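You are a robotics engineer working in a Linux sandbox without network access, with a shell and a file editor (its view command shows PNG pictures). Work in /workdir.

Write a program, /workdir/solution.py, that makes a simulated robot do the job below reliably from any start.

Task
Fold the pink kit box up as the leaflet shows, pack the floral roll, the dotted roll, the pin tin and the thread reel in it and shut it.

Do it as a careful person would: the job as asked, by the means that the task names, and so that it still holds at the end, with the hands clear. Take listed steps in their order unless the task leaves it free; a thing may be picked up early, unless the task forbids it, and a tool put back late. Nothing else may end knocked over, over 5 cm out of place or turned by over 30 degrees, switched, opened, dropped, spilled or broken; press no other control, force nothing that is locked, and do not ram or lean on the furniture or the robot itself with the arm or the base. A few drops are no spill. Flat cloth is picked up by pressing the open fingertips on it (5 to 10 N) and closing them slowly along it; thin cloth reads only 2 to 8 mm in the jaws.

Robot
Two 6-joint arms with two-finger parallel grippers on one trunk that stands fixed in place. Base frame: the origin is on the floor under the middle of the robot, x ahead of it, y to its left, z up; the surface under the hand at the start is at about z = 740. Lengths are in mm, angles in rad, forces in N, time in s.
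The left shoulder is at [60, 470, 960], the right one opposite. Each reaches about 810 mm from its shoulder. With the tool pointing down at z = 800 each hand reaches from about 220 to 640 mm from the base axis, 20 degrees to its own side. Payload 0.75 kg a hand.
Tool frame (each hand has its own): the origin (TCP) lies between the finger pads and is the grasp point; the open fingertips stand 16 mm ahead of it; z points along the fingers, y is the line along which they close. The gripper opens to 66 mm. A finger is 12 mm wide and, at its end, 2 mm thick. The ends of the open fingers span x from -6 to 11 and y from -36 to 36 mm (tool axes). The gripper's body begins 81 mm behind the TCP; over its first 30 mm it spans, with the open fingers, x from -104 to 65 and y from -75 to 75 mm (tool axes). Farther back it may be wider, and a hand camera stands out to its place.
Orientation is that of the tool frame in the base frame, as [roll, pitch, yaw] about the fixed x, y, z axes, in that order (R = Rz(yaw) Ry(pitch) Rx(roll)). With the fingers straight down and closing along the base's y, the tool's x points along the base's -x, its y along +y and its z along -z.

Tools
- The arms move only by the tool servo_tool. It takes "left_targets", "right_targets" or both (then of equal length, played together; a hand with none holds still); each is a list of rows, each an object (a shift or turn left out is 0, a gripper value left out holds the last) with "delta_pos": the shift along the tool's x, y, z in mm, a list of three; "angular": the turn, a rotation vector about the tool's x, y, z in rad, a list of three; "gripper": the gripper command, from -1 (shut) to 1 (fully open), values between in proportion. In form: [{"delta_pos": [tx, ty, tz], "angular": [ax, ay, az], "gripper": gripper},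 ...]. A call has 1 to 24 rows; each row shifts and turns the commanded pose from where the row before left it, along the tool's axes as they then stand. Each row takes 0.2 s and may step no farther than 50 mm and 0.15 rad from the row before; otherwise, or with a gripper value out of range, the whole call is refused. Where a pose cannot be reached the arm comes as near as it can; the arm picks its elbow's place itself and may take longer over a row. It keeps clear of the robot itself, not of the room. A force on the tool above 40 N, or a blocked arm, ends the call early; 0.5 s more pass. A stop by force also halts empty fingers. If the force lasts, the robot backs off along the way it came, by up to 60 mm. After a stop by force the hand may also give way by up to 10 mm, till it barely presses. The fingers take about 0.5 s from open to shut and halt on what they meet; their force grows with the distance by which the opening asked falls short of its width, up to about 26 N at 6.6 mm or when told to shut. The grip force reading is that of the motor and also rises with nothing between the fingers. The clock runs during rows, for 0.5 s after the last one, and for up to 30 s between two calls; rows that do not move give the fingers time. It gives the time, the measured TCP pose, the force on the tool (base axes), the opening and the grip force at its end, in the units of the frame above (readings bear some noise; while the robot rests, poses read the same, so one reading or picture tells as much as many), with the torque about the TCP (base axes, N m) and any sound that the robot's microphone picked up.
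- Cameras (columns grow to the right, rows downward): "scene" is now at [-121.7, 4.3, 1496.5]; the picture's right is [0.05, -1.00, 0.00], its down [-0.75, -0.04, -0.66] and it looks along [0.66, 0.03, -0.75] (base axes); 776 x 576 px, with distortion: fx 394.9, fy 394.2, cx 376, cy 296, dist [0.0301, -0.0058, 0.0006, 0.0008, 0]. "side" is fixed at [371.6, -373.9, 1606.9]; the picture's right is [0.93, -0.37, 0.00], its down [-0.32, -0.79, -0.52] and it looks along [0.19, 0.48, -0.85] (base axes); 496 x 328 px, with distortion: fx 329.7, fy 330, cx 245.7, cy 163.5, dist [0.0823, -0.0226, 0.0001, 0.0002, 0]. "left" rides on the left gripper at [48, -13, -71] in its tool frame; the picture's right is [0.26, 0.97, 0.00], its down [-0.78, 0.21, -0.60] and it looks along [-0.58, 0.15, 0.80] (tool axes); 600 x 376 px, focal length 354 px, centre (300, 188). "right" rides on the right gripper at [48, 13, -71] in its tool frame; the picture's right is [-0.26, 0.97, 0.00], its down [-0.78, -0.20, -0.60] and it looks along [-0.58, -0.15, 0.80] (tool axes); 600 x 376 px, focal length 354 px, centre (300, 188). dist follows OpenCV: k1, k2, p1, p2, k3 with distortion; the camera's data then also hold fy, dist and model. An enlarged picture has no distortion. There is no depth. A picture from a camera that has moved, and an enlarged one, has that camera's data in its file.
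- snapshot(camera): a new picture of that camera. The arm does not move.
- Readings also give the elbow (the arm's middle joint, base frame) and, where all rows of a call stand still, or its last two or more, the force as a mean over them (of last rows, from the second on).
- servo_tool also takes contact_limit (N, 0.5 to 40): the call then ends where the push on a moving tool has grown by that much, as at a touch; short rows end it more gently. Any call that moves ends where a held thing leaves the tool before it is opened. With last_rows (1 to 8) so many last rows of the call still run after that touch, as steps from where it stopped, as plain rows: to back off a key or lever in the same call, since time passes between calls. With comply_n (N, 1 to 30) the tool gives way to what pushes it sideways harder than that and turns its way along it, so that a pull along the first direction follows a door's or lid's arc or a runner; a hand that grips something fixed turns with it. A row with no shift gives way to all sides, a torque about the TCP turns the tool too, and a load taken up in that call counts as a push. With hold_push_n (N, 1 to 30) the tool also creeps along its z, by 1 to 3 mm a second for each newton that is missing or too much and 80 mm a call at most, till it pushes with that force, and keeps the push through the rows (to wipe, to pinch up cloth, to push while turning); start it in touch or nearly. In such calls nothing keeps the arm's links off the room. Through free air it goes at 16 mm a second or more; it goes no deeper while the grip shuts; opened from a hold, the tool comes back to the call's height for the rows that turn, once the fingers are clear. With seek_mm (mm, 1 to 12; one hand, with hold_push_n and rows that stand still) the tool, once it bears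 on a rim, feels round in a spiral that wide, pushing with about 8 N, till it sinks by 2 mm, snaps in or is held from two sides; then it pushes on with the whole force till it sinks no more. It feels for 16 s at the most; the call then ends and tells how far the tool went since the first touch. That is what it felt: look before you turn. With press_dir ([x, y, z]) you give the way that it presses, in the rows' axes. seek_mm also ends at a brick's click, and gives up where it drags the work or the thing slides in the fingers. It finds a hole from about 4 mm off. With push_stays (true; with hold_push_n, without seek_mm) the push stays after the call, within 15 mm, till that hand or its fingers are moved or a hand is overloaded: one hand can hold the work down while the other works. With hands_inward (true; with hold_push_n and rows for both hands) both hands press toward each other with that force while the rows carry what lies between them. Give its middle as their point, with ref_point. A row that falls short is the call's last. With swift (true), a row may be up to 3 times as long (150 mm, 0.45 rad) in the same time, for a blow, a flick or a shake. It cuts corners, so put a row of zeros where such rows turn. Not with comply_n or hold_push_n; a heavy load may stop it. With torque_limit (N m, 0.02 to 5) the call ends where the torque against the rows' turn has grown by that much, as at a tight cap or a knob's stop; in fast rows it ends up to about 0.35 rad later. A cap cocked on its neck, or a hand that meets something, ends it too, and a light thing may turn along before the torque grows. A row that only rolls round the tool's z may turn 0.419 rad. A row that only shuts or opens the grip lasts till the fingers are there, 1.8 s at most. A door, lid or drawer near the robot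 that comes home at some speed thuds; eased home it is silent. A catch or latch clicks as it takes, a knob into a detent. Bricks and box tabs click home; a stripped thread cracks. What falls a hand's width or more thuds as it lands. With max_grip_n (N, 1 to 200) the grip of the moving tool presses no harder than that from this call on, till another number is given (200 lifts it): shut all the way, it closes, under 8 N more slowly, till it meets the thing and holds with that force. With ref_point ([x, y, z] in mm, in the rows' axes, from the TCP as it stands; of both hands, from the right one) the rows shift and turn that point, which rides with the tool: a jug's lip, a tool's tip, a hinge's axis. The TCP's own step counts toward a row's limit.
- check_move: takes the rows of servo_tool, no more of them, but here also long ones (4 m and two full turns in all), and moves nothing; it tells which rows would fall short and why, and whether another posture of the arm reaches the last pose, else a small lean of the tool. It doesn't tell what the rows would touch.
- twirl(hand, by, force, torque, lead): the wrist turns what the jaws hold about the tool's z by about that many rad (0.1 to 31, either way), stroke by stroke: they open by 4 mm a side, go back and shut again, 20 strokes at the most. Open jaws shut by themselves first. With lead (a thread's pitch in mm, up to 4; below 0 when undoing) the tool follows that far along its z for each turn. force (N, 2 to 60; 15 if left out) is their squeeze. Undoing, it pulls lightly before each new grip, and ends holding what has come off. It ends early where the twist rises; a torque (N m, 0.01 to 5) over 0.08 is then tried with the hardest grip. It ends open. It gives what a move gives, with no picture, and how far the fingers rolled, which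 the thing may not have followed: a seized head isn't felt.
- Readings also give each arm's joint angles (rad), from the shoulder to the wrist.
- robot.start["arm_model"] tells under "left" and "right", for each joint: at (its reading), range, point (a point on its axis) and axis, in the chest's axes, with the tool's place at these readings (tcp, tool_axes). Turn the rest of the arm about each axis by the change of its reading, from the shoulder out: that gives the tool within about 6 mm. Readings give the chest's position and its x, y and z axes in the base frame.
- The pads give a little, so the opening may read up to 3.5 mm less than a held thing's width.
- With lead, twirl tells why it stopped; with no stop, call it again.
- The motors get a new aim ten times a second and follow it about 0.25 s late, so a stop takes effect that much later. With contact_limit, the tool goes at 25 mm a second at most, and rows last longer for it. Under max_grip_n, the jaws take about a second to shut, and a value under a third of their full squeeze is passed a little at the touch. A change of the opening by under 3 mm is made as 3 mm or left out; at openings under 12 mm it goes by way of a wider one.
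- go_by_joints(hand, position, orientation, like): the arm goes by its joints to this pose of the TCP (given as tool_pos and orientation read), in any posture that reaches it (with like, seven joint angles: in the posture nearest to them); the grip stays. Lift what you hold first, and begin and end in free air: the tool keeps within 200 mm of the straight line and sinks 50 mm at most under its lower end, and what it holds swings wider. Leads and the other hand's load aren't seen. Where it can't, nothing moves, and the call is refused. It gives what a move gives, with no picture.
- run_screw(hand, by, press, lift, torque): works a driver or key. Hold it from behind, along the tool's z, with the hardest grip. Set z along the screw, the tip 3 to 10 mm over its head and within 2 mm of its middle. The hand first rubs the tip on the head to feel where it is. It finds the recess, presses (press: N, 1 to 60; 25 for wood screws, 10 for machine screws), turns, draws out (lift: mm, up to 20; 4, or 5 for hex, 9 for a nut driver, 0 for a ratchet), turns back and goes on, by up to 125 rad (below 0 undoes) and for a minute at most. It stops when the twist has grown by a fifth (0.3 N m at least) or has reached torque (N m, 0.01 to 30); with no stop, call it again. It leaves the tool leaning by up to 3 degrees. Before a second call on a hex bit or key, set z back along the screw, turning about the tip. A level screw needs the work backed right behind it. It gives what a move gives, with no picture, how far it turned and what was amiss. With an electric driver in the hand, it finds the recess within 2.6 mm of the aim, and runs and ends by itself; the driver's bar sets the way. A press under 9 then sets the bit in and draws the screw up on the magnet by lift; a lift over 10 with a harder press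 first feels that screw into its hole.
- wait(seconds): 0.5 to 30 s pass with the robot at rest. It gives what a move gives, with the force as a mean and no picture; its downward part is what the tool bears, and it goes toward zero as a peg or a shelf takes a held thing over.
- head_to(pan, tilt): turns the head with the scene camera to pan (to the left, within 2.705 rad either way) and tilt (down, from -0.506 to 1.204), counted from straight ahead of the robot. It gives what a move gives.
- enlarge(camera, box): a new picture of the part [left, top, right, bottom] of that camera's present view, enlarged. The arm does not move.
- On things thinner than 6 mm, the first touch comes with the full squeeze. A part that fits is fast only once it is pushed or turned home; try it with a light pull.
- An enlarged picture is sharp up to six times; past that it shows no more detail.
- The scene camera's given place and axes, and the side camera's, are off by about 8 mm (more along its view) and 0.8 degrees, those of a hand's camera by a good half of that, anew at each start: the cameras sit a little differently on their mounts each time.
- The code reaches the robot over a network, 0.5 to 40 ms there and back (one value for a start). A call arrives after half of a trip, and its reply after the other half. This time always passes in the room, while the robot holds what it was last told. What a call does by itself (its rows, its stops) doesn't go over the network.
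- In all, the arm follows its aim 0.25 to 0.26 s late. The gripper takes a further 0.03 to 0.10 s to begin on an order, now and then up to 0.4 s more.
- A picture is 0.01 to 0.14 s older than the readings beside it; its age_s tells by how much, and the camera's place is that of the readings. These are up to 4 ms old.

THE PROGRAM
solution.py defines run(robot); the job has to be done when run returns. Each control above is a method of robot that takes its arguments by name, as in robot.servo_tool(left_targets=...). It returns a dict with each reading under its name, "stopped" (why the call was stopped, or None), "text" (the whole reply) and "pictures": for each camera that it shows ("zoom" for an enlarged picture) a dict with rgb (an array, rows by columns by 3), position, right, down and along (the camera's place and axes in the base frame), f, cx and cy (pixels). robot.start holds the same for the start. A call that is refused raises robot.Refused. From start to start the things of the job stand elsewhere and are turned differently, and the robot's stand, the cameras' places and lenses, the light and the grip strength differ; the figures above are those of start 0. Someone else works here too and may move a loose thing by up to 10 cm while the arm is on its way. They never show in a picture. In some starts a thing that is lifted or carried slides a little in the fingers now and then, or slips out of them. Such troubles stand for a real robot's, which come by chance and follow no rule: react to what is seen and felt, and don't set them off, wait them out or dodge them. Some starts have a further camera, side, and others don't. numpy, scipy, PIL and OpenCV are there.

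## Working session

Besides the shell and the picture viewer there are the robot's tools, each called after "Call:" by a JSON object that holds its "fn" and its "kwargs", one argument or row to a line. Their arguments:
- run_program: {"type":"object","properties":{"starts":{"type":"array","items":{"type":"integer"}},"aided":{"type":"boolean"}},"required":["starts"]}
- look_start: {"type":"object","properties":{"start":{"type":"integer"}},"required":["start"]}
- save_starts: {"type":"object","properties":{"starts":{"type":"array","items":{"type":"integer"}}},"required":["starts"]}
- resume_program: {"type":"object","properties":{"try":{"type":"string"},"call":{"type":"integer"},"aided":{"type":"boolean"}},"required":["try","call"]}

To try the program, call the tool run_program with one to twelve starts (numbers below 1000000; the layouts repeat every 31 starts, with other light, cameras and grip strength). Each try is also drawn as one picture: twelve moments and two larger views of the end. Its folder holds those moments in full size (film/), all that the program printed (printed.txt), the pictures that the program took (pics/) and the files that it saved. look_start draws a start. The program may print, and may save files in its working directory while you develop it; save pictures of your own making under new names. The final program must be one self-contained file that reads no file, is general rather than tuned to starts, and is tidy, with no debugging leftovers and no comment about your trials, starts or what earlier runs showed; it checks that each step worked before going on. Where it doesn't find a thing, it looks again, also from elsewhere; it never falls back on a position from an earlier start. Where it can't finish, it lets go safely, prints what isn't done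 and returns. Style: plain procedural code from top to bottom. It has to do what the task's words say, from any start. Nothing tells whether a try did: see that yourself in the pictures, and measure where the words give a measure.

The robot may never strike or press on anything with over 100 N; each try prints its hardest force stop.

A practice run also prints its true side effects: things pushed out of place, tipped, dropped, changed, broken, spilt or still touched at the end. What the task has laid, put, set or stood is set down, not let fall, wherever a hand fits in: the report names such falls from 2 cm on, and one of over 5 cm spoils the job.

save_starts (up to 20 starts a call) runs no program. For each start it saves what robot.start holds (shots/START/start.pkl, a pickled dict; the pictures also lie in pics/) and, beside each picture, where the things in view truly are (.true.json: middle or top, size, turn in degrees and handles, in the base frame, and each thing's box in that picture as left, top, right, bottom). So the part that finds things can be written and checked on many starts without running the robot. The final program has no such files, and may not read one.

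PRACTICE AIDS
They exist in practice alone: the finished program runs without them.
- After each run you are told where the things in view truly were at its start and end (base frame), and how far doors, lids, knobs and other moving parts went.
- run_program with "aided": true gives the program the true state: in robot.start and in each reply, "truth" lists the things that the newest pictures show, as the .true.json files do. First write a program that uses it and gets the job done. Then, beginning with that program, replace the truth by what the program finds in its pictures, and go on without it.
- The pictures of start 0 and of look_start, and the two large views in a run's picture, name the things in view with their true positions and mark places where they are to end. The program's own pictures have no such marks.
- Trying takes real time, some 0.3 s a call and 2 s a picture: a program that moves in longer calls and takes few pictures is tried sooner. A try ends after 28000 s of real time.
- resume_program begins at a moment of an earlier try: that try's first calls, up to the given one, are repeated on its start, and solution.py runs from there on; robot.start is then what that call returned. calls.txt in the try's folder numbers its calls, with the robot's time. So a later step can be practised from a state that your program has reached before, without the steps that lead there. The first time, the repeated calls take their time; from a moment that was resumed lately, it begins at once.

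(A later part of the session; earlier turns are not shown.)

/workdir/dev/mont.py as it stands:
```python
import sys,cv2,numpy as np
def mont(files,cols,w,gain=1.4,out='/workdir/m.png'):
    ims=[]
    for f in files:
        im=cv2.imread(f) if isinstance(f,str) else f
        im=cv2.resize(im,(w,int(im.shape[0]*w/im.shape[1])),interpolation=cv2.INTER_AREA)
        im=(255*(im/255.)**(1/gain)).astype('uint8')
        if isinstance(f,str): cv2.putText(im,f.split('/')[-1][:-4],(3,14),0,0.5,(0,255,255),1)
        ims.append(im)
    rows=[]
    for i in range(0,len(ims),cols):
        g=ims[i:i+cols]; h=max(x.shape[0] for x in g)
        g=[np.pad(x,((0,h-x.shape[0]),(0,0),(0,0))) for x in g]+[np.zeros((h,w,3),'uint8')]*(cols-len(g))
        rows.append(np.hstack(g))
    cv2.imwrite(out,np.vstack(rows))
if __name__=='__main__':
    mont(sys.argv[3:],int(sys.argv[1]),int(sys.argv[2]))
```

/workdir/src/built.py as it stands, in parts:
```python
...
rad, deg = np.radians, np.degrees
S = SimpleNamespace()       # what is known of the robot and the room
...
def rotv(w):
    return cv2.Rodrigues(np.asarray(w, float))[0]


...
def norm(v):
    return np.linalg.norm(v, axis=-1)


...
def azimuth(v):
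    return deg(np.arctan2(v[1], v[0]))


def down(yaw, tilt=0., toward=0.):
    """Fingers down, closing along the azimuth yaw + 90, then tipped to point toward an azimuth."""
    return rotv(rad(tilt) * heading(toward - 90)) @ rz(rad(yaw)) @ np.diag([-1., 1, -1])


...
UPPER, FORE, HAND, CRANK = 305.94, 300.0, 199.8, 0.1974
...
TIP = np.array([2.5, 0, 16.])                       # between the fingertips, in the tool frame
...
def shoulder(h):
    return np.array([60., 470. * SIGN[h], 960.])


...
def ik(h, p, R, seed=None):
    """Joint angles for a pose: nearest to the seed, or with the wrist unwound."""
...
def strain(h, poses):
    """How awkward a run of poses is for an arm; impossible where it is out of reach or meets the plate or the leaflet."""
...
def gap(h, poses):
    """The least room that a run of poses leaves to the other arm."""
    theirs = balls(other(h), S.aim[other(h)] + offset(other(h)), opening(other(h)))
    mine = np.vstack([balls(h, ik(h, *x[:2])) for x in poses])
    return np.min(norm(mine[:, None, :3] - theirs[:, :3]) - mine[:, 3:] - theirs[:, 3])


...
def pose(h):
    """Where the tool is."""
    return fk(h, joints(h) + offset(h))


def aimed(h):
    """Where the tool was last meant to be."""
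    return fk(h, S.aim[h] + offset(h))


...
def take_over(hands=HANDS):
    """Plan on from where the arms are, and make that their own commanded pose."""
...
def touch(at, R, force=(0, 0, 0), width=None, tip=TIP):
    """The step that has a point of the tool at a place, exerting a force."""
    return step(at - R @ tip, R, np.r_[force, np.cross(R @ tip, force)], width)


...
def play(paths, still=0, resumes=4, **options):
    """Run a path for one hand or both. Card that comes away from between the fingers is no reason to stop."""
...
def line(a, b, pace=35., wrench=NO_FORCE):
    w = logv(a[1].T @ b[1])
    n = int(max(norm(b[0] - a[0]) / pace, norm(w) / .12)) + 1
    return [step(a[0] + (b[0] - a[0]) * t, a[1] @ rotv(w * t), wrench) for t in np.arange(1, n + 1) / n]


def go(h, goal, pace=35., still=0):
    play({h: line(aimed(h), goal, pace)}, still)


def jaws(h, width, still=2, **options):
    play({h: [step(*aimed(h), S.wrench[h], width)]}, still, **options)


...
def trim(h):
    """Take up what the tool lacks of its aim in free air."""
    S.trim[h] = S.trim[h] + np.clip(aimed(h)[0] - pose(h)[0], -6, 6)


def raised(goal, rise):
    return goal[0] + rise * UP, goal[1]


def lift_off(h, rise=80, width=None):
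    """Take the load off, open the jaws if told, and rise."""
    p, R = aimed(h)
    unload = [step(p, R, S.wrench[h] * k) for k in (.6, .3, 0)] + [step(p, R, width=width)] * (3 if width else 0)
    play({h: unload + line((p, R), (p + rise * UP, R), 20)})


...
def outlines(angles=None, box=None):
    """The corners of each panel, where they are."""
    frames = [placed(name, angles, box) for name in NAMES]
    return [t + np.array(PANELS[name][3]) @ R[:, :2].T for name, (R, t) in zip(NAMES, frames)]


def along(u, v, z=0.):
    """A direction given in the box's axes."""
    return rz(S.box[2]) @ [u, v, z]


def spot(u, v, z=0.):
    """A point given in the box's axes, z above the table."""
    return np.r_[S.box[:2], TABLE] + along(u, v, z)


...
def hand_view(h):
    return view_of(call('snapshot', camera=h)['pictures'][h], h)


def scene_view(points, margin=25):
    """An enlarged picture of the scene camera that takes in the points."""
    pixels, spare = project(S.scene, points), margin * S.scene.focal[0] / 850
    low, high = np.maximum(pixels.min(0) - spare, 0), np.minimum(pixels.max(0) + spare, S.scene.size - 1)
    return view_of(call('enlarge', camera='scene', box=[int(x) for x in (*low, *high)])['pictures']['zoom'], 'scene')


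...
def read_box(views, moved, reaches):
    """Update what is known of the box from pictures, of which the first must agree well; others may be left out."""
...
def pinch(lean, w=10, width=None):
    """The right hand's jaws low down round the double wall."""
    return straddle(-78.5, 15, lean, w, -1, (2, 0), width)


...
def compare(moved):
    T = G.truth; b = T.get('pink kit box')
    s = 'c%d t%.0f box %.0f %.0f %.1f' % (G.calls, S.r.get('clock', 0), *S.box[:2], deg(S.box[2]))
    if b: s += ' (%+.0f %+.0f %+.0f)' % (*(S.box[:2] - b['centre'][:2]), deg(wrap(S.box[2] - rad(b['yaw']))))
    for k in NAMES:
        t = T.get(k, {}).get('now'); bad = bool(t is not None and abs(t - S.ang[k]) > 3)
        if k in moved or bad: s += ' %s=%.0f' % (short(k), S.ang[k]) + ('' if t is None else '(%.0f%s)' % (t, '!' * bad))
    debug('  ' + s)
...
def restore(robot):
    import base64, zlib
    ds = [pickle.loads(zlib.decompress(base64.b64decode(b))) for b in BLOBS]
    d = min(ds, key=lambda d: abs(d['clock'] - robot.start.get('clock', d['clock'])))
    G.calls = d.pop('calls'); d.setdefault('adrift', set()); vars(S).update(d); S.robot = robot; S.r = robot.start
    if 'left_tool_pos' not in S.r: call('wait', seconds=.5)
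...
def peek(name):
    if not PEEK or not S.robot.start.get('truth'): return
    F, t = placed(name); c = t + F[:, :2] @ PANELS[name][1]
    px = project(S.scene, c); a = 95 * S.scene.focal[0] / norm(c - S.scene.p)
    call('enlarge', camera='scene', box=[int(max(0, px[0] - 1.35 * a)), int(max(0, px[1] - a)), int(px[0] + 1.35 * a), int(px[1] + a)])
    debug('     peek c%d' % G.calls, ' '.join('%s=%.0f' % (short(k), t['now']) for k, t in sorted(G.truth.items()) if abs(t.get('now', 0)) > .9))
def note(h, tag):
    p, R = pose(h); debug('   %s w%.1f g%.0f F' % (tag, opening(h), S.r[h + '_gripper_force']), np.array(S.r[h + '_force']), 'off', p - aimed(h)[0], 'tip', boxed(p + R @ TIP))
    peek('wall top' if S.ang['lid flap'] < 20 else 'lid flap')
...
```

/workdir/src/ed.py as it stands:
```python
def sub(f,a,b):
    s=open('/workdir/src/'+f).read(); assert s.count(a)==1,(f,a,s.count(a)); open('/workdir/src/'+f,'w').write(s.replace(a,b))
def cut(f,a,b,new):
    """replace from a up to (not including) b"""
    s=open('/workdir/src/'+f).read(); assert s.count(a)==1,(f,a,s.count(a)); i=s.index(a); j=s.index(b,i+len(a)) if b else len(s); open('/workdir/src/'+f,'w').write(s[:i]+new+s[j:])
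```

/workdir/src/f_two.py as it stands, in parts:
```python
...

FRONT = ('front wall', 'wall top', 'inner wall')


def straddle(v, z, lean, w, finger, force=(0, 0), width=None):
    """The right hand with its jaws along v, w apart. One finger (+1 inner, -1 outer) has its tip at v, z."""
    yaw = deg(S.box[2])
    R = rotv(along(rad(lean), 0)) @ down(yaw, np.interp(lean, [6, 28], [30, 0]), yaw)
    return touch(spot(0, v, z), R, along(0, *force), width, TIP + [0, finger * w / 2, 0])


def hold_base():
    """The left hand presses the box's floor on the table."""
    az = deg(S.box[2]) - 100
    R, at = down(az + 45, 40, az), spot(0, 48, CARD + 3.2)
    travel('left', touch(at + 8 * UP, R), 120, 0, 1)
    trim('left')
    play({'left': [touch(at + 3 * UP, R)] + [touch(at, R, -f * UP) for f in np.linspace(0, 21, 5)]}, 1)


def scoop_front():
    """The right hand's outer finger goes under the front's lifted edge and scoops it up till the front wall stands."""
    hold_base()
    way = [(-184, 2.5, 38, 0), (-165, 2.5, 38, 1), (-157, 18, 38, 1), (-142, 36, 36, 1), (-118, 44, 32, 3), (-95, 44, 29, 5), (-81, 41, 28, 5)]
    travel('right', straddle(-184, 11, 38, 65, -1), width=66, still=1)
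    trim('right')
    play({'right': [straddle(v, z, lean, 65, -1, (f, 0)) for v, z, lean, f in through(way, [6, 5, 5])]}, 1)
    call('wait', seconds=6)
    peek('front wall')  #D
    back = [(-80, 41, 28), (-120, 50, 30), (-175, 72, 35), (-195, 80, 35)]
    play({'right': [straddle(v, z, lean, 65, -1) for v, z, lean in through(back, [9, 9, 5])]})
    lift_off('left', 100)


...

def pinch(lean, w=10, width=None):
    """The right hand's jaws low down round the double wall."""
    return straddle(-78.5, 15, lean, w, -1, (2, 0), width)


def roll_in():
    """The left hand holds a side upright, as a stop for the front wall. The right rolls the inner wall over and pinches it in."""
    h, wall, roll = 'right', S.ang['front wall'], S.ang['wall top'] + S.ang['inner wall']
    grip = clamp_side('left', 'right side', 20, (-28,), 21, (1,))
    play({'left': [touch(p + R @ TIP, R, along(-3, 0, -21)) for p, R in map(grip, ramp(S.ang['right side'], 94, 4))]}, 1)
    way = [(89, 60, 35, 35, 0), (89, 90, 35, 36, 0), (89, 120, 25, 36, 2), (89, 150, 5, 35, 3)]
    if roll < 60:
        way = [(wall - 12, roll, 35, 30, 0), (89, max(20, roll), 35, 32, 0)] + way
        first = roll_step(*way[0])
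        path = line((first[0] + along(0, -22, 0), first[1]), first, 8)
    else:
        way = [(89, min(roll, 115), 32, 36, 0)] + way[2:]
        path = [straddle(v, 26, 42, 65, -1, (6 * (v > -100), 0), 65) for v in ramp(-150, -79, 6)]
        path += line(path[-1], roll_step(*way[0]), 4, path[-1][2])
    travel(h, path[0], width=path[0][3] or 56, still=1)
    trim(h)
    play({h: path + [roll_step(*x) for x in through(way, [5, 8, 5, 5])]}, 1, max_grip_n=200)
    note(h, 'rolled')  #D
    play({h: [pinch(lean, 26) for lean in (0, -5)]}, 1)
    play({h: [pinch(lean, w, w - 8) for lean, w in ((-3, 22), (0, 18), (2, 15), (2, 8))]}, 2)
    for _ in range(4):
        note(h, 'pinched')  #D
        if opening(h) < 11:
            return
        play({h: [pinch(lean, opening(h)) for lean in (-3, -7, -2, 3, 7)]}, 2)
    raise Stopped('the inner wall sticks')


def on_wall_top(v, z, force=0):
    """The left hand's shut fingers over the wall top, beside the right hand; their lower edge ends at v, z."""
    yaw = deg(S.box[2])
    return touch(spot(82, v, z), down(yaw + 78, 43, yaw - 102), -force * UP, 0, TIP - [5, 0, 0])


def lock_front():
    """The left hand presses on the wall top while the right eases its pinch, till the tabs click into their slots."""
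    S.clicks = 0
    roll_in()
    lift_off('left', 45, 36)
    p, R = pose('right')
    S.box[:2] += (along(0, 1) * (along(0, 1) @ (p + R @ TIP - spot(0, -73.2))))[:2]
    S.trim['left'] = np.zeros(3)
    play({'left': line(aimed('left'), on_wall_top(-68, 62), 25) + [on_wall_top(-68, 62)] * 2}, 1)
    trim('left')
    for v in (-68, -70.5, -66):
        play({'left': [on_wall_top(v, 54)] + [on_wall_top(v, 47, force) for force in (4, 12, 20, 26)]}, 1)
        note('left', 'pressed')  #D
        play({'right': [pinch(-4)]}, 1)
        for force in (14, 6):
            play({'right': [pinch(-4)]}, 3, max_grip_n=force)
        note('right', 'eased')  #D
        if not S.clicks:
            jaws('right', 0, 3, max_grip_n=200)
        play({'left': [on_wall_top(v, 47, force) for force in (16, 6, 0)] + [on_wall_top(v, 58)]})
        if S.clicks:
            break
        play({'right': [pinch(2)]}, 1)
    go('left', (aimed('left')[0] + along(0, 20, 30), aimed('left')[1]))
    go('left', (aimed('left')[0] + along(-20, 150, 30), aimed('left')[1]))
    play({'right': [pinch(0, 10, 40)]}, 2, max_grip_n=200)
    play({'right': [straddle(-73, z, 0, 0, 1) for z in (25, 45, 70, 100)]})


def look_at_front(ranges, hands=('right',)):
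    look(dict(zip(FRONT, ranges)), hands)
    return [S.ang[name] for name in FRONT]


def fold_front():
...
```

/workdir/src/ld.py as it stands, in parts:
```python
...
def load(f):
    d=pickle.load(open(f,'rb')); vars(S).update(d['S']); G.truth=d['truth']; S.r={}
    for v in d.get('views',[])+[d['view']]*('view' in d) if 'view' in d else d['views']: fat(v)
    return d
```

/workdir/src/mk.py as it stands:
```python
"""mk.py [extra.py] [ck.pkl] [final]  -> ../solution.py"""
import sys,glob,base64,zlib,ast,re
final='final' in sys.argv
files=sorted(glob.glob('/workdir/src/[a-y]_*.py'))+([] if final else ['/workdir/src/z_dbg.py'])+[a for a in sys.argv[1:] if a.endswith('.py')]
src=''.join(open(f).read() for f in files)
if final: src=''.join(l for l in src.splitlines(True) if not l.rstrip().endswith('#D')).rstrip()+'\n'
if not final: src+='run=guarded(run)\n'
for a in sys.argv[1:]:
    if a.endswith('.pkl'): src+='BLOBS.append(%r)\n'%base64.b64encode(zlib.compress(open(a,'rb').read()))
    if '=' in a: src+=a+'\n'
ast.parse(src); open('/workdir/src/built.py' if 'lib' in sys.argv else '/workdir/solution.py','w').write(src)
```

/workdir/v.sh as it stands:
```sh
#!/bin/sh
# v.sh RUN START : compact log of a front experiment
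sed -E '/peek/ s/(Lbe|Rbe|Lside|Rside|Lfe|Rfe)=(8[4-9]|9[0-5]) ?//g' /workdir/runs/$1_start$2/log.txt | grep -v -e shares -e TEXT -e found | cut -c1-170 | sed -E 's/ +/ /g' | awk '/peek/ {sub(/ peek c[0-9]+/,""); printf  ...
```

```bash
cd /workdir; grep peek runs/066_start28/log.txt | tail -12 | cut -c1-120; echo; grep peek runs/068_start28/log.txt | head -8 | cut -c1-120;  grep -n -B14 -A2 click runs/068_start28/log.txt | cut -c1-140 | head -30; python3 - <<'E'
import json,glob
f=sorted(glob.glob('/workdir/shots/0/pics/*scene*.true.json'))[0]
for t in json.load(open(f)) if isinstance(json.load(open(f)),list) else json.load(open(f))['things']:
    if 'wall' in t['name'] or 'ear' in t['name'] or t['name']=='pink kit box': print({k:v for k,v in t.items() if k not in('box',)})
E
```

```text
     peek c290 front=88 inner=84 Lbe=86 Lfe=90 Lside=88 Rbe=94 Rfe=91 Rside=92 top=76
     peek c293 front=90 inner=111 Lbe=86 Lfe=90 Lside=88 Rbe=94 Rfe=90 Rside=92 top=69
     peek c296 front=90 inner=111 Lbe=86 Lfe=90 Lside=88 Rbe=94 Rfe=90 Rside=92 top=69
     peek c298 front=90 inner=110 Lbe=86 Lfe=90 Lside=88 Rbe=94 Rfe=90 Rside=92 top=70
     peek c300 front=90 inner=110 Lbe=86 Lfe=90 Lside=88 Rbe=94 Rfe=90 Rside=92 top=70
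     peek c302 front=90 inner=110 Lbe=86 Lfe=90 Lside=88 Rbe=94 Rfe=90 Rside=92 top=71
     peek c304 front=90 inner=109 Lbe=86 Lfe=90 Lside=88 Rbe=94 Rfe=90 Rside=92 top=71
     peek c306 front=90 inner=103 Lbe=86 Lfe=90 Lside=89 Rbe=94 Rfe=90 Rside=92 top=78
     peek c308 front=90 inner=100 Lbe=86 Lfe=90 Lside=89 Rbe=94 Rfe=90 Rside=92 top=80
     peek c310 front=90 inner=100 Lbe=86 Lfe=90 Lside=89 Rbe=94 Rfe=90 Rside=92 top=80
     peek c312 front=90 inner=97 Lbe=86 Lfe=90 Lside=89 Rbe=94 Rfe=90 Rside=92 top=83
     peek c315 front=89 inner=92 Lbe=86 Lfe=90 Lside=89 Rbe=94 Rfe=90 Rside=89 top=87

     peek c283 front=89 inner=92 Lbe=86 Lfe=91 Lside=88 Rbe=94 Rfe=91 Rside=92 top=68
     peek c286 front=90 inner=114 Lbe=86 Lfe=90 Lside=88 Rbe=94 Rfe=90 Rside=92 top=65
     peek c290 back=-1 front=90 inner=112 Lbe=86 Lfe=90 Lside=88 Rbe=94 Rfe=90 Rside=92 top=68
     peek c294 front=90 inner=109 Lbe=86 Lfe=90 Lside=88 Rbe=94 Rfe=90 Rside=92 top=71
     peek c299 back=-1 front=90 inner=115 Lbe=86 Lfe=90 Lside=88 Rbe=94 Rfe=90 Rside=92 top=65
     peek c303 front=90 inner=114 Lbe=86 Lfe=90 Lside=88 Rbe=94 Rfe=90 Rside=92 top=66
     peek c308 back=-1 front=90 inner=117 Lbe=86 Lfe=90 Lside=88 Rbe=94 Rfe=90 Rside=91 top=63
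     peek c312 front=90 inner=115 Lbe=86 Lfe=90 Lside=88 Rbe=94 Rfe=90 Rside=91 top=65
226-   shares [36.]
227-LOOK FAILED 1
228-   shares [94.  0.]
229-   shares [94.]
230-  c684 t1328 box 372 59 4.0 (+8 +1 -0) front=49(52) top=41(40) inner=72(71) Lside=83 Lfe=80(83) Lbe=72(85!) Rside=83 Rfe=62 Rbe=94
231-== raised8 done: call 684, clock 1328, real 1714 | front=49 top=41 inner=72 flap=1 Lside=83 Lfe=80 Lbe=72 Rside=83 Rfe=62 Rbe=94
232-clamp right side cost 1.9 -28 1
233-   card 2.1 [ 1.   0.3 -0. ]
234-   rolled w22.7 g1 F [0.  1.2 2.9] off [-3.4 -0.8 -2.9] tip [ -3.7 -65.6  16. ]
235-     peek c693 front=89 inner=105 Lbe=85 Lfe=90 Lside=87 Rbe=93 Rfe=90 Rside=92 top=54
236-   pinched w8.6 g18 F [ 0.7  1.  -0.5] off [-3.4  3.7  0.2] tip [ -3.2 -70.5  15.3]
237-     peek c696 front=90 inner=119 Lbe=85 Lfe=90 Lside=88 Rbe=93 Rfe=90 Rside=92 top=60
238-   pressed w0.0 g17 F [-1.8  1.4 27.9] off [-0.1  5.5 -3.6] tip [ 81.4 -65.9  46.6]
239-     peek c700 back=-2 front=90 inner=113 Lbe=85 Lfe=90 Lside=88 Rbe=93 Rfe=90 Rside=92 top=66
240:  HEARD click, click
241-   eased w9.2 g7 F [-2.1 -6.8 -0.2] off [-1.7 -0.3  2.1] tip [ -1.8 -73.6  16.7]
242-     peek c704 front=90 inner=100 Lbe=85 Lfe=90 Lside=89 Rbe=93 Rfe=90 Rside=92 top=81
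{'name': 'pink kit box', 'centre': [550.0, 267.0, 741.0], 'size': [203.0, 153.0, 3.0], 'yaw': 4.0, 'tilt': 0, 'foot_top_z': [740.0, 743.0]}
{'name': 'pink kit box left front ear', 'centre': [434.0, 156.0, 741.0], 'handles': [[445.0, 135.0, 741.0]], 'moves': 'turns', 'axis': [-1.0, -0.07, 0.0], 'pivot': [431.0, 185.0, 741.0], 'now': -0.0, 'shut_open': [90.0, 0.0]}
{'name': 'pink kit box left back ear', 'centre': [419.0, 356.0, 741.0], 'handles': [[427.0, 376.0, 741.0]], 'moves': 'turns', 'axis': [1.0, 0.07, 0.0], 'pivot': [420.0, 331.0, 741.0], 'now': 0.0, 'shut_open': [90.0, 0.0]}
{'name': 'pink kit box front wall', 'centre': [557.0, 168.0, 741.0], 'moves': 'turns', 'axis': [-1.0, -0.07, 0.0], 'pivot': [556.0, 190.0, 741.0], 'now': -0.0, 'shut_open': [90.0, 0.0]}
{'name': 'pink kit box wall top', 'centre': [559.0, 142.0, 741.0], 'moves': 'turns', 'axis': [-1.0, -0.07, 0.0], 'pivot': [559.0, 146.0, 741.0], 'now': -0.0, 'shut_open': [90.0, 0.0]}
{'name': 'pink kit box inner wall', 'centre': [561.0, 117.0, 741.0], 'handles': [[562.0, 103.0, 741.0]], 'moves': 'turns', 'axis': [-1.0, -0.07, 0.0], 'pivot': [559.0, 139.0, 741.0], 'now': 0.0, 'shut_open': [90.0, 0.0]}
{'name': 'pink kit box back wall', 'centre': [543.0, 366.0, 741.0], 'moves': 'turns', 'axis': [1.0, 0.07, 0.0], 'pivot': [544.0, 343.0, 741.0], 'now': -0.0, 'shut_open': [90.0, 0.0]}
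```

```bash
cd /workdir/src; cat > o5.py <<'E'
from built import *
import pickle, itertools
d=pickle.load(open('ck28_raised.pkl','rb')); vars(S).update(d); S.cal[:]=0
S.r={'left_opening':0,'right_opening':9}
for bx,by in ((408,60),(408,80)):
  S.box=np.array([bx,by,0.])
  for ur in (0,-25,-45):
    p,R=pinch(-4)[:2]; p=p+along(ur,0)
    S.aim['right']=ik('right',p,R)
    print('box',bx,by,'ur',ur,'R strain %.1f'%strain('right',[(p,R)]))
    for sl in (18,24,30):
      out=[]
      for u,su,roll in itertools.product((76,84,90),(0,8,16),(30,45,60,90)):
        dirn=np.array([-np.tan(rad(su)),-np.tan(rad(sl)),0]); lean=deg(np.arctan(norm(dirn))); az=azimuth(dirn)
        x=touch(spot(u,-68,49),down(roll,lean,az))
        reach=norm(x[0]-HAND*x[1][:,2]-shoulder('left'))
        if reach<586: out.append((round(gap('left',[x])),round(reach),u,su,roll))
      print('   slope',sl,sorted(out)[::-1][:4])
E
python3 o5.py
```

```text
box 408 60 ur 0 R strain 1.4
   slope 18 []
   slope 24 [(-2, 582, 84, 0, 60), (-7, 586, 90, 0, 90), (-9, 581, 84, 0, 90), (-9, 576, 76, 0, 60)]
   slope 30 [(5, 573, 90, 0, 60), (3, 583, 76, 8, 60), (3, 572, 90, 0, 90), (0, 582, 76, 8, 90)]
box 408 60 ur -25 R strain 1.5
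   slope 18 []
   slope 24 [(22, 582, 84, 0, 60), (15, 576, 76, 0, 60), (14, 583, 84, 0, 45), (9, 586, 90, 0, 90)]
   slope 30 [(29, 573, 90, 0, 60), (28, 583, 76, 8, 60), (23, 569, 84, 0, 60), (21, 574, 90, 0, 45)]
box 408 60 ur -45 R strain 1.6
   slope 18 []
   slope 24 [(42, 582, 84, 0, 60), (34, 576, 76, 0, 60), (33, 583, 84, 0, 45), (27, 584, 84, 0, 30)]
   slope 30 [(48, 573, 90, 0, 60), (47, 583, 76, 8, 60), (42, 569, 84, 0, 60), (40, 574, 90, 0, 45)]
box 408 80 ur 0 R strain 1.4
   slope 18 [(0, 583, 84, 0, 60), (-7, 577, 76, 0, 60), (-10, 584, 84, 0, 45), (-16, 585, 84, 0, 30)]
   slope 24 [(4, 574, 90, 0, 60), (3, 584, 76, 8, 60), (-2, 569, 84, 0, 60), (-4, 574, 90, 0, 45)]
   slope 30 [(17, 582, 90, 8, 60), (11, 577, 84, 8, 60), (9, 582, 90, 8, 45), (8, 581, 90, 8, 90)]
box 408 80 ur -25 R strain 1.5
   slope 18 [(22, 583, 84, 0, 60), (16, 577, 76, 0, 60), (14, 584, 84, 0, 45), (7, 585, 84, 0, 30)]
   slope 24 [(28, 584, 76, 8, 60), (28, 574, 90, 0, 60), (22, 569, 84, 0, 60), (19, 574, 90, 0, 45)]
   slope 30 [(41, 582, 90, 8, 60), (36, 577, 84, 8, 60), (33, 582, 90, 8, 45), (29, 561, 90, 0, 60)]
box 408 80 ur -45 R strain 1.5
   slope 18 [(36, 583, 84, 0, 60), (33, 584, 84, 0, 45), (31, 577, 76, 0, 60), (26, 585, 84, 0, 30)]
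   slope 24 [(48, 574, 90, 0, 60), (46, 584, 76, 8, 60), (42, 569, 84, 0, 60), (39, 574, 90, 0, 45)]
   slope 30 [(61, 582, 90, 8, 60), (55, 577, 84, 8, 60), (52, 582, 90, 8, 45), (48, 561, 90, 0, 60)]
```

```bash
cd /workdir/src; cat > /tmp/e.py <<'E'
from ed import *
f='f_two.py'
cut(f,'def straddle(','def hold_base','''def straddle(v, z, lean, w, finger, force=(0, 0), width=None, u=ROLL_AT):
    """The right hand with its jaws along v, w apart. One finger (+1 inner, -1 outer) has its tip at v, z."""
    yaw = deg(S.box[2])
    R = rotv(along(rad(lean), 0)) @ down(yaw, np.interp(lean, [6, 28], [30, 0]), yaw)
    return touch(spot(u, v, z), R, along(0, *force), width, TIP + [0, finger * w / 2, 0])


''')
sub(f,"FRONT = ('front wall', 'wall top', 'inner wall')\n","FRONT = ('front wall', 'wall top', 'inner wall')\nROLL_AT = -38.      # where along the front the right hand works, to leave room for the left one\n")
sub(f,"straddle(-184, 11, 38, 65, -1)","straddle(-184, 11, 38, 65, -1, u=0)")
sub(f,"straddle(v, z, lean, 65, -1, (f, 0)) for","straddle(v, z, lean, 65, -1, (f, 0), u=0) for")
sub(f,"straddle(v, z, lean, 65, -1) for","straddle(v, z, lean, 65, -1, u=0) for")
sub(f,'''def pinch(lean, w=10, width=None):
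    """The right hand's jaws low down round the double wall."""
    return straddle(-78.5, 15, lean, w, -1, (2, 0), width)''','''def pinch(lean, w=10, width=None, force=2):
    """The right hand's jaws low down round the double wall."""
    return straddle(-78.5, 15, lean, w, -1, (force, 0), width)''')
cut(f,'def on_wall_top(','def look_at_front','''def on_wall_top(v, z, force=0):
    """The left hand's shut fingers over the wall top, beside the right hand."""
    yaw = deg(S.box[2])
    return touch(spot(80, v, z), down(yaw + 55, 23, yaw - 90), along(0, -force / 8, -force), 0)


def follow_pinch():
    """Take the box's place from the hand that pinches its front, and let that hand push it no more."""
    p, R = pose('right')
    S.box[:2] += along(0, 1)[:2] * (along(0, 1) @ (p + R @ TIP - spot(ROLL_AT, -73.3)))
    S.trim['right'] = np.zeros(3)
    play({'right': [pinch(0, force=0)]}, 1)


def press_wall_top(v):
    """The left hand presses on the wall top while the right one eases its pinch."""
    follow_pinch()
    play({'left': line(aimed('left'), on_wall_top(v, 60), 25) + [on_wall_top(v, 57)]}, 1)
    trim('left')
    play({'left': [on_wall_top(v, 52)] + [on_wall_top(v, 48, force) for force in (3, 10, 18, 25)]}, 1)
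    note('left', 'pressed')  #D
    for force in (200, 12, 5):
        play({'right': [pinch(-4, force=1)]}, 2, max_grip_n=force)
        note('right', 'eased %d' % force)  #D
    if not S.clicks:
        play({'right': [pinch(-4, 12, 12)]}, 3)
        note('right', 'opened')  #D
    if not S.clicks:
        jaws('right', 0, 3, max_grip_n=200)
    note('left', 'done')  #D
    play({'left': [on_wall_top(v, 48, force) for force in (16, 6, 0)] + [on_wall_top(v, 58)]})


def lock_front():
    """Roll the inner wall in and press it down till its tabs click into their slots."""
    S.clicks = 0
    roll_in()
    follow_pinch()
    lift_off('left', 45, 36)
    for v in (-69, -66.5, -71.5, -69):
        try:
            if not S.clicks:
                press_wall_top(v)
        except Stopped:
            jaws('right', 0, 3, max_grip_n=200)
            go('left', raised(aimed('left'), 20))
    go('left', (aimed('left')[0] + along(0, 20, 30), aimed('left')[1]))
    go('left', (aimed('left')[0] + along(-20, 150, 30), aimed('left')[1]))
    play({'right': [pinch(0, 10, 40, 0)]}, 2, max_grip_n=200)
    play({'right': [straddle(-73, z, 0, 0, 1) for z in (25, 45, 70, 100)]})


''')
E
python3 /tmp/e.py; cat > x5.py <<'E'


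def run(robot):
    restore(robot)
    take_over()
    lock_front()
    peek('wall top')
E
python3 mk.py x5.py ck28_raised.pkl
```

```text
Traceback (most recent call last):
  File "/tmp/e.py", line 1, in <module>
    from ed import *
ModuleNotFoundError: No module named 'ed'
```

Call:
{"fn": "resume_program", "kwargs": {
  "try": "060_start28",
  "call": 268,
  "aided": true
}}

```text
start 28: the program ran to its end; ended at 646 s after 32 calls; force stops 0; side effects: none; picture: runs/070_start28/film.png
truly, at the start (base frame, mm): pink kit box middle [407.0, 340.0, 741.0], turned -93.0 degrees; floral roll middle [470.0, 33.0, 754.0], turned 46.0 degrees; pink kit box inside top [409.0, 340.0, 743.0], turned -93.0 degrees; dotted roll middle [471.0, -60.0, 754.0], turned 83.0 degrees; pin tin middle [362.0, -104.0, 750.0], turned -74.0 degrees; thread reel middle [320.0, -5.0, 757.0], turned -151.0 degrees; pink kit box front wall middle [308.0, 345.0, 741.0], turned to -0.0 degrees (shut 90.0, open 0.0); pink kit box wall top middle [282.0, 346.0, 741.0], turned to -0.0 degrees (shut 90.0, open 0.0); pink kit box inner wall middle [257.0, 347.0, 741.0], turned to 0.0 degrees (shut 90.0, open 0.0); pink kit box left front ear middle [312.0, 469.0, 741.0], turned to -0.0 degrees (shut 90.0, open 0.0); pink kit box left side middle [413.0, 464.0, 741.0], turned to 0.0 degrees (shut 90.0, open 0.0); pink kit box right front ear middle [299.0, 221.0, 741.0], turned to -0.0 degrees (shut 90.0, open 0.0); pink kit box right side middle [401.0, 216.0, 741.0], turned to 0.0 degrees (shut 90.0, open 0.0); pink kit box back wall middle [506.0, 335.0, 741.0], turned to -0.0 degrees (shut 90.0, open 0.0); pink kit box left back ear middle [512.0, 459.0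, 741.0], turned to 0.0 degrees (shut 90.0, open 0.0); pink kit box right back ear middle [500.0, 211.0, 741.0], turned to 0.0 degrees (shut 90.0, open 0.0)
truly, at the end (base frame, mm): pink kit box middle [370.0, 67.0, 742.0], turned -1.0 degrees; floral roll middle [363.0, -242.0, 754.0], turned 0.0 degrees; pink kit box inside top [370.0, 68.0, 743.0], turned -1.0 degrees; dotted roll middle [522.0, -183.0, 754.0], turned 180.0 degrees; pin tin middle [441.0, -163.0, 750.0], turned -1.0 degrees; thread reel middle [306.0, -158.0, 757.0], turned -116.0 degrees; pink kit box wall top middle [369.0, -7.0, 787.0], turned to 83.0 degrees (shut 90.0, open 0.0); pink kit box inner wall middle [369.0, -3.0, 765.0], turned to 96.0 degrees (shut 90.0, open 0.0); pink kit box front wall middle [369.0, -10.0, 764.0], turned to 89.4 degrees (shut 90.0, open 0.0); pink kit box left front ear middle [295.0, -6.0, 765.0], turned to 89.6 degrees (shut 90.0, open 0.0); pink kit box right back ear middle [446.0, 137.0, 763.0], turned to 94.2 degrees (shut 90.0, open 0.0); pink kit box right front ear middle [441.0, -8.0, 763.0], turned to 89.6 degrees (shut 90.0, open 0.0); pink kit box back wall middle [371.0, 166.0, 742.0], turned to -0.1 degrees (shut 90.0, open 0.0); pink kit box left side middle [268.0, 68.0, 764.0], turned to 89.0 degrees (shut 90.0, open 0.0); pink kit box right side middle [471.0, 65.0, 764.0], turned to 91.7 degrees (shut 90.0, open 0.0); pink kit box right lid wing middle [487.0, 261.0, 742.0], turned to 0.4 degrees (shut 90.0, open 0.0)
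truly, parts that move: pink kit box front wall turns from 90 (shut) to 0 (open) degrees: -0 at the start, -0 to 90.5 on the way, 89.4 at the end; pink kit box wall top turns from 90 (shut) to 0 (open) degrees: -0 at the start, -0 to 84.4 on the way, 83 at the end; pink kit box inner wall turns from 90 (shut) to 0 (open) degrees: 0 at the start, 0 to 110.7 on the way, 96 at the end; pink kit box left front ear turns from 90 (shut) to 0 (open) degrees: -0 at the start, -0 to 97.5 on the way, 89.6 at the end; pink kit box left side turns from 90 (shut) to 0 (open) degrees: 0 at the start, 0 to 89 on the way, 89 at the end; pink kit box right front ear turns from 90 (shut) to 0 (open) degrees: -0 at the start, -0 to 91.2 on the way, 89.6 at the end; pink kit box right side turns from 90 (shut) to 0 (open) degrees: 0 at the start, 0 to 92 on the way, 91.7 at the end; pink kit box back wall turns from 90 (shut) to 0 (open) degrees: -0 at the start, -0.8 to 0.9 on the way, -0.1 at the end
```

```bash
cd /workdir; ./v.sh 070 28
```

```text
clamp right side cost 1.9 -28 1
 card 2.1 [-0.3 0.2 -0.7]
STOP stopped in row 14 (right hand): the held thing left the tool; the commanded pose is now the measured one
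 rolled w22.5 g2 F [0.2 0. 2.1] off [-1.5 -2.4 -5.1] tip [ -1.6 -67.6 13.8]  => front=88 inner=86 top=75
 pinched w8.6 g14 F [1.1 3.4 0.5] off [-2.6 3. -2. ] tip [ -2.6 -71.5 13.1]  => front=90 inner=111 top=69
 pressed w0.0 g16 F [-2.6 0.5 34.4] off [-1.7 -1.2 3.4] tip [ 79.4 -72.7 53.8]  => front=90 inner=110 top=71
 HEARD click, click
 eased w9.2 g8 F [-4.1 -8.7 0.4] off [-2. 0. -1.] tip [ -2.2 -73.4 13.6]  => front=90 inner=96 top=84  => front=89 inner=96 top=83
```

```bash
cd /workdir/src; PYTHONPATH=. python3 /tmp/e.py && python3 - <<'E'
from ed import *
sub('f_two.py','''    if not S.clicks:
        play({'right': [pinch(-4, 12, 12)]}, 3)
        note('right', 'opened')  #D
''','''    play({'right': [pinch(-4, 12, 12, 1)]}, 3)
    note('right', 'opened')  #D
''')
E
python3 mk.py x5.py ck28_raised.pkl; grep -c ROLL_AT ../solution.py
```

```text
3
```

Call:
{"fn": "resume_program", "kwargs": {
  "try": "060_start28",
  "call": 268,
  "aided": true
}}

```text
start 28: the program ran to its end; ended at 665 s after 58 calls; force stops 0; side effects: none; picture: runs/071_start28/film.png
truly, at the start (base frame, mm): pink kit box middle [407.0, 340.0, 741.0], turned -93.0 degrees; floral roll middle [470.0, 33.0, 754.0], turned 46.0 degrees; pink kit box inside top [409.0, 340.0, 743.0], turned -93.0 degrees; dotted roll middle [471.0, -60.0, 754.0], turned 83.0 degrees; pin tin middle [362.0, -104.0, 750.0], turned -74.0 degrees; thread reel middle [320.0, -5.0, 757.0], turned -151.0 degrees; pink kit box front wall middle [308.0, 345.0, 741.0], turned to -0.0 degrees (shut 90.0, open 0.0); pink kit box wall top middle [282.0, 346.0, 741.0], turned to -0.0 degrees (shut 90.0, open 0.0); pink kit box inner wall middle [257.0, 347.0, 741.0], turned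 to 0.0 degrees (shut 90.0, open 0.0); pink kit box left front ear middle [312.0, 469.0, 741.0], turned to -0.0 degrees (shut 90.0, open 0.0); pink kit box left side middle [413.0, 464.0, 741.0], turned to 0.0 degrees (shut 90.0, open 0.0); pink kit box right front ear middle [299.0, 221.0, 741.0], turned to -0.0 degrees (shut 90.0, open 0.0); pink kit box right side middle [401.0, 216.0, 741.0], turned to 0.0 degrees (shut 90.0, open 0.0); pink kit box back wall middle [506.0, 335.0, 741.0], turned to -0.0 degrees (shut 90.0, open 0.0); pink kit box left back ear middle [512.0, 459.0, 741.0], turned to 0.0 degrees (shut 90.0, open 0.0); pink kit box right back ear middle [500.0, 211.0, 741.0], turned to 0.0 degrees (shut 90.0, open 0.0)
truly, at the end (base frame, mm): pink kit box middle [374.0, 71.0, 742.0], turned -3.0 degrees; floral roll middle [363.0, -242.0, 754.0], turned 0.0 degrees; pink kit box inside top [374.0, 73.0, 743.0], turned -3.0 degrees; dotted roll middle [522.0, -183.0, 754.0], turned 180.0 degrees; pin tin middle [441.0, -163.0, 750.0], turned -1.0 degrees; thread reel middle [294.0, -167.0, 757.0], turned -115.0 degrees; pink kit box wall top middle [370.0, -3.0, 787.0], turned to 83.8 degrees (shut 90.0, open 0.0); pink kit box left front ear middle [296.0, 2.0, 765.0], turned to 89.6 degrees (shut 90.0, open 0.0); pink kit box inner wall middle [370.0, 1.0, 765.0], turned to 95.2 degrees (shut 90.0, open 0.0); pink kit box front wall middle [369.0, -6.0, 764.0], turned to 89.4 degrees (shut 90.0, open 0.0); pink kit box right back ear middle [453.0, 138.0, 764.0], turned to 94.1 degrees (shut 90.0, open 0.0); pink kit box left side middle [272.0, 77.0, 764.0], turned to 88.8 degrees (shut 90.0, open 0.0); pink kit box back wall middle [379.0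, 170.0, 742.0], turned to -0.4 degrees (shut 90.0, open 0.0); pink kit box right front ear middle [442.0, -7.0, 764.0], turned to 89.6 degrees (shut 90.0, open 0.0); pink kit box right side middle [475.0, 65.0, 764.0], turned to 90.9 degrees (shut 90.0, open 0.0); pink kit box lid middle [385.0, 264.0, 741.0], turned to 0.3 degrees (shut 90.0, open 0.0)
truly, parts that move: pink kit box front wall turns from 90 (shut) to 0 (open) degrees: -0 at the start, -0 to 90.6 on the way, 89.4 at the end; pink kit box wall top turns from 90 (shut) to 0 (open) degrees: -0 at the start, -0 to 83.8 on the way, 83.8 at the end; pink kit box inner wall turns from 90 (shut) to 0 (open) degrees: 0 at the start, 0 to 115.3 on the way, 95.2 at the end; pink kit box left front ear turns from 90 (shut) to 0 (open) degrees: -0 at the start, -0 to 97.6 on the way, 89.6 at the end; pink kit box left side turns from 90 (shut) to 0 (open) degrees: 0 at the start, 0 to 88.8 on the way, 88.8 at the end; pink kit box right front ear turns from 90 (shut) to 0 (open) degrees: -0 at the start, -0 to 91.3 on the way, 89.6 at the end; pink kit box right side turns from 90 (shut) to 0 (open) degrees: 0 at the start, 0 to 92 on the way, 90.9 at the end; pink kit box back wall turns from 90 (shut) to 0 (open) degrees: -0 at the start, -0.8 to 0.1 on the way, -0.4 at the end
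```

```bash
cd /workdir; ./v.sh 071 28
```

```text
clamp right side cost 1.9 -28 1
 card 2.1 [-0.7 -0.1 -0.6]
 rolled w22.9 g1 F [-1.5 -0.6 4.3] off [-3.2 -1.6 -6.9] tip [-41.3 -66.6 12.1]  => front=90 inner=92 top=69
 pinched w8.6 g15 F [0.5 3.7 0.8] off [-3.7 6.4 -1.4] tip [-41.7 -68. 13.8]  => front=90 inner=115 top=65
 pressed w0.0 g16 F [ 0.4 2.2 28.4] off [-2.9 -2.3 3.2] tip [ 76.9 -71.1 51.1]  => front=90 inner=114 top=66
 eased 200 w9.0 g16 F [-0.9 -7.4 -4.5] off [-1.2 -0.3 0.1] tip [-39.3 -73.8 14.7]  => front=90 inner=110 top=70
 eased 12 w9.0 g11 F [-1.5 -5.5 -3.6] off [-1. -0.4 0.3] tip [-39.2 -73.9 14.9]  => front=90 inner=110 top=70
 eased 5 w9.4 g5 F [-2.2 -6.7 -3.7] off [-1. -0.5 0.5] tip [-39.1 -74. 15.1]  => front=90 inner=110 top=71
 opened w12.6 g1 F [-2.2 -5.3 1.1] off [-0.3 1.1 4.4] tip [-38.3 -71.4 19. ]  => front=90 inner=106 top=72
 done w0.0 g16 F [-3.8 6.4 28.8] off [-2.6 -1.8 2.6] tip [ 77.2 -70.6 50.5]  => front=90 inner=108 top=73
ASTRAY left [440.7 22.6 759.7] [459.3 10.9 801.9]
 pressed w0.0 g17 F [-5.6 9.3 27.6] off [0.4 2.6 1.8] tip [ 80.1 -68.7 49.7]  => front=90 inner=111 top=69
 eased 200 w8.8 g21 F [-2.1 -6.5 0.2] off [ 1.5 -0.2 4.3] tip [-36.5 -73.5 19. ]  => front=90 inner=107 top=73
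 eased 12 w9.2 g12 F [-0.5 -3.5 0.2] off [ 1.5 -0.3 4.3] tip [-36.5 -73.6 18.9]  => front=90 inner=106 top=74
 HEARD click, click
 eased 5 w9.7 g5 F [ 0.4 -2.7 -0.1] off [ 1.5 -0.4 4.3] tip [-36.4 -73.8 18.9]  => front=90 inner=99 top=81
 opened w14.3 g1 F [-0.9 -4.4 1.9] off [1.1 1. 4.8] tip [-36.9 -71.4 19.4]  => front=89 inner=96 top=83
 done w0.0 g16 F [-5.2 8.5 27.6] off [0.5 3. 0.5] tip [ 80.4 -68.2 48.4]  => front=89 inner=96 top=83  => front=89 inner=95 top=84
```

```bash
cd /workdir; grep peek runs/071_start28/log.txt | cut -c1-120; ls runs/071_start28/pics | grep png | tail -22 | tr '\n' ' '
```

```text
     peek c280 front=90 inner=92 Lbe=86 Lfe=91 Lside=88 Rbe=94 Rfe=91 Rside=92 top=69
     peek c283 front=90 inner=115 Lbe=86 Lfe=90 Lside=88 Rbe=94 Rfe=90 Rside=92 top=65
     peek c289 front=90 inner=114 Lbe=86 Lfe=90 Lside=88 Rbe=94 Rfe=90 Rside=92 top=66
     peek c291 front=90 inner=110 Lbe=86 Lfe=90 Lside=88 Rbe=94 Rfe=90 Rside=92 top=70
     peek c293 front=90 inner=110 Lbe=86 Lfe=90 Lside=88 Rbe=94 Rfe=90 Rside=92 top=70
     peek c295 front=90 inner=110 Lbe=86 Lfe=90 Lside=88 Rbe=94 Rfe=90 Rside=92 top=71
     peek c297 front=90 inner=106 Lbe=86 Lfe=90 Lside=88 Rbe=94 Rfe=90 Rside=92 top=72
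     peek c299 front=90 inner=108 Lbe=86 Lfe=90 Lside=88 Rbe=94 Rfe=90 Rside=92 top=73
     peek c311 front=90 inner=111 Lbe=86 Lfe=90 Lside=88 Rbe=94 Rfe=90 Rside=91 top=69
     peek c313 front=90 inner=107 Lbe=86 Lfe=90 Lside=88 Rbe=94 Rfe=90 Rside=91 top=73
     peek c315 front=90 inner=106 Lbe=86 Lfe=90 Lside=88 Rbe=94 Rfe=90 Rside=91 top=74
     peek c317 front=90 inner=99 Lbe=86 Lfe=90 Lside=89 Rbe=94 Rfe=90 Rside=91 top=81
     peek c319 front=89 inner=96 Lbe=86 Lfe=90 Lside=89 Rbe=94 Rfe=90 Rside=91 top=83
     peek c320 front=89 inner=96 Lbe=86 Lfe=90 Lside=89 Rbe=94 Rfe=90 Rside=91 top=83
     peek c326 front=89 inner=95 Lfe=90 Lside=89 Rbe=94 Rfe=90 Rside=91 top=84
314_right.png 326_zoom.png 329_zoom.png 336_zoom.png 338_zoom.png 340_zoom.png 342_zoom.png 344_zoom.png 346_zoom.png 358_zoom.png 360_zoom.png 362_zoom.png 364_zoom.png 366_zoom.png 367_zoom.png 374_zoom.png 
```

```bash
cd /workdir; python3 dev/mont.py 2 700 runs/071_start28/pics/344_zoom.png runs/071_start28/pics/366_zoom.png; cat runs/071_start28/pics/344_zoom.true.json 2>/dev/null | head -c 600
```

```text
(no output)
```

View /workdir/m.png

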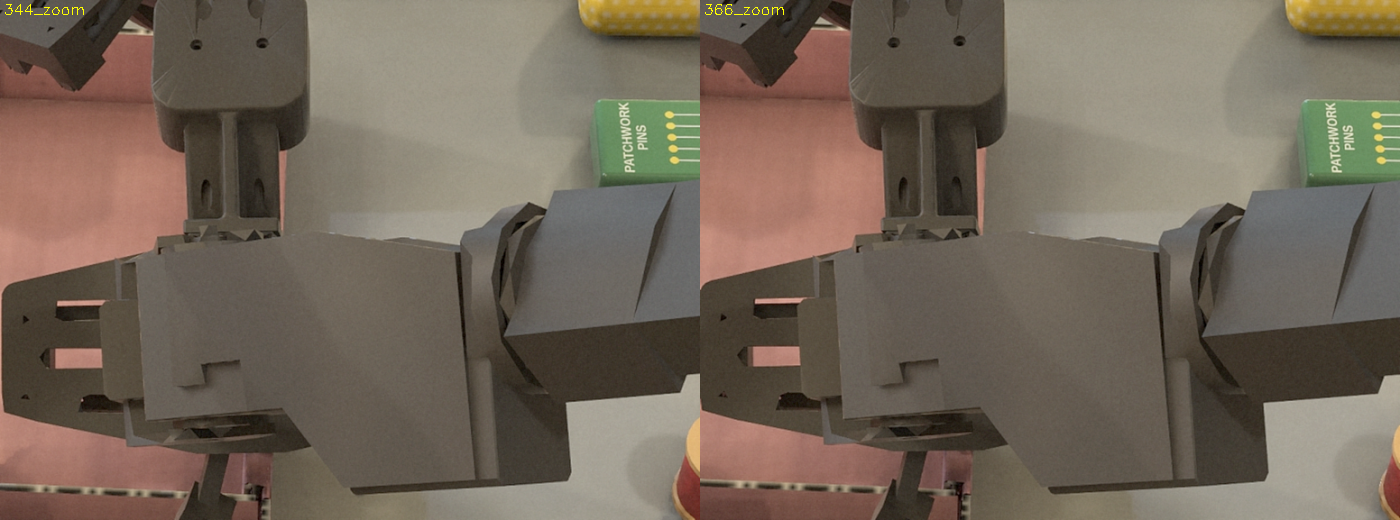

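```bash
cd /workdir/src; cat > /tmp/e.py <<'E'
from ed import *
f='f_two.py'
sub(f,"width=None, u=ROLL_AT):","width=None, u=0):")
sub(f,"ROLL_AT = -38.      # where along the front the right hand works, to leave room for the left one\n","")
s=open(f).read().replace(", u=0) for",") for").replace("65, -1, u=0)","65, -1)"); open(f,'w').write(s)
cut(f,'def pinch(','def roll_in','''def pinch(lean, w=10, width=None, force=(2, 0), u=-38):
    """The right hand's jaws low down round the double wall, well to the left, to leave room for the other hand."""
    return straddle(-78.5, 15, lean, w, -1, force, width, u)


''')
sub(f,"    play({h: [pinch(lean, 26) for lean in (0, -5)]}, 1)\n","    play({h: [pinch(lean, 26, u=u) for lean, u in ((0, 0), (0, -12), (-2, -26), (-5, -38))]}, 1)\n")
cut(f,'def follow_pinch(','def look_at_front','''def press_wall_top(v):
    """The left hand presses on the wall top, while the right one rocks its pinch and eases it, by turns."""
    play({'left': line(aimed('left'), on_wall_top(v, 70), 25)}, 1)
    S.ang.update(zip(FRONT, (90, 66, 114)))
    read_box([scene_view(np.vstack(outlines())), hand_view('left')], {}, (20, 10, 6, 3))
    compare({})  #D
    play({'left': [on_wall_top(v, z) for z in (63, 58)]}, 1)
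    trim('left')
    play({'left': [on_wall_top(v, 53)] + [on_wall_top(v, 49, force) for force in (3, 10, 18, 25)]}, 1)
    note('left', 'pressed')  #D
    rock = lambda lean, width=0: pinch(lean, 10, width, (1, -3))
    for _ in range(5):
        if S.clicks or pose('left')[0][2] < aimed('left')[0][2] - 7:
            break
        play({'right': [rock(lean) for lean in (1, 1, -2, -5)]}, 1, max_grip_n=200)
        note('right', 'rocked')  #D
        play({'right': [rock(lean) for lean in (-5, -5, -5, -5, -2, 1)]}, max_grip_n=5)
        note('right', 'eased')  #D
    play({'right': [rock(-2, 13 if S.clicks else 0)]}, 3, max_grip_n=200)
    note('left', 'done')  #D
    play({'left': [on_wall_top(v, 49, force) for force in (16, 6, 0)] + [on_wall_top(v, 58)]})


def lock_front():
    """Roll the inner wall in and press it down till its tabs click into their slots."""
    S.clicks = 0
    roll_in()
    play({'right': [pinch(0, force=(0, -1))]}, 1)
    lift_off('left', 45, 36)
    S.trim['left'] = np.zeros(3)
    for v in (-71, -73, -69, -71):
        try:
            if not S.clicks:
                press_wall_top(v)
        except Stopped:
            jaws('right', 0, 3, max_grip_n=200)
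            go('left', raised(aimed('left'), 30))
    go('left', (aimed('left')[0] + along(0, 20, 30), aimed('left')[1]))
    go('left', (aimed('left')[0] + along(-20, 150, 30), aimed('left')[1]))
    play({'right': [pinch(0, 10, 40, (0, 0))]}, 2, max_grip_n=200)
    go('right', raised(aimed('right'), 90), 22)


''')
E
PYTHONPATH=. python3 /tmp/e.py && python3 mk.py x5.py ck28_raised.pkl
```

```text
(no output)
```

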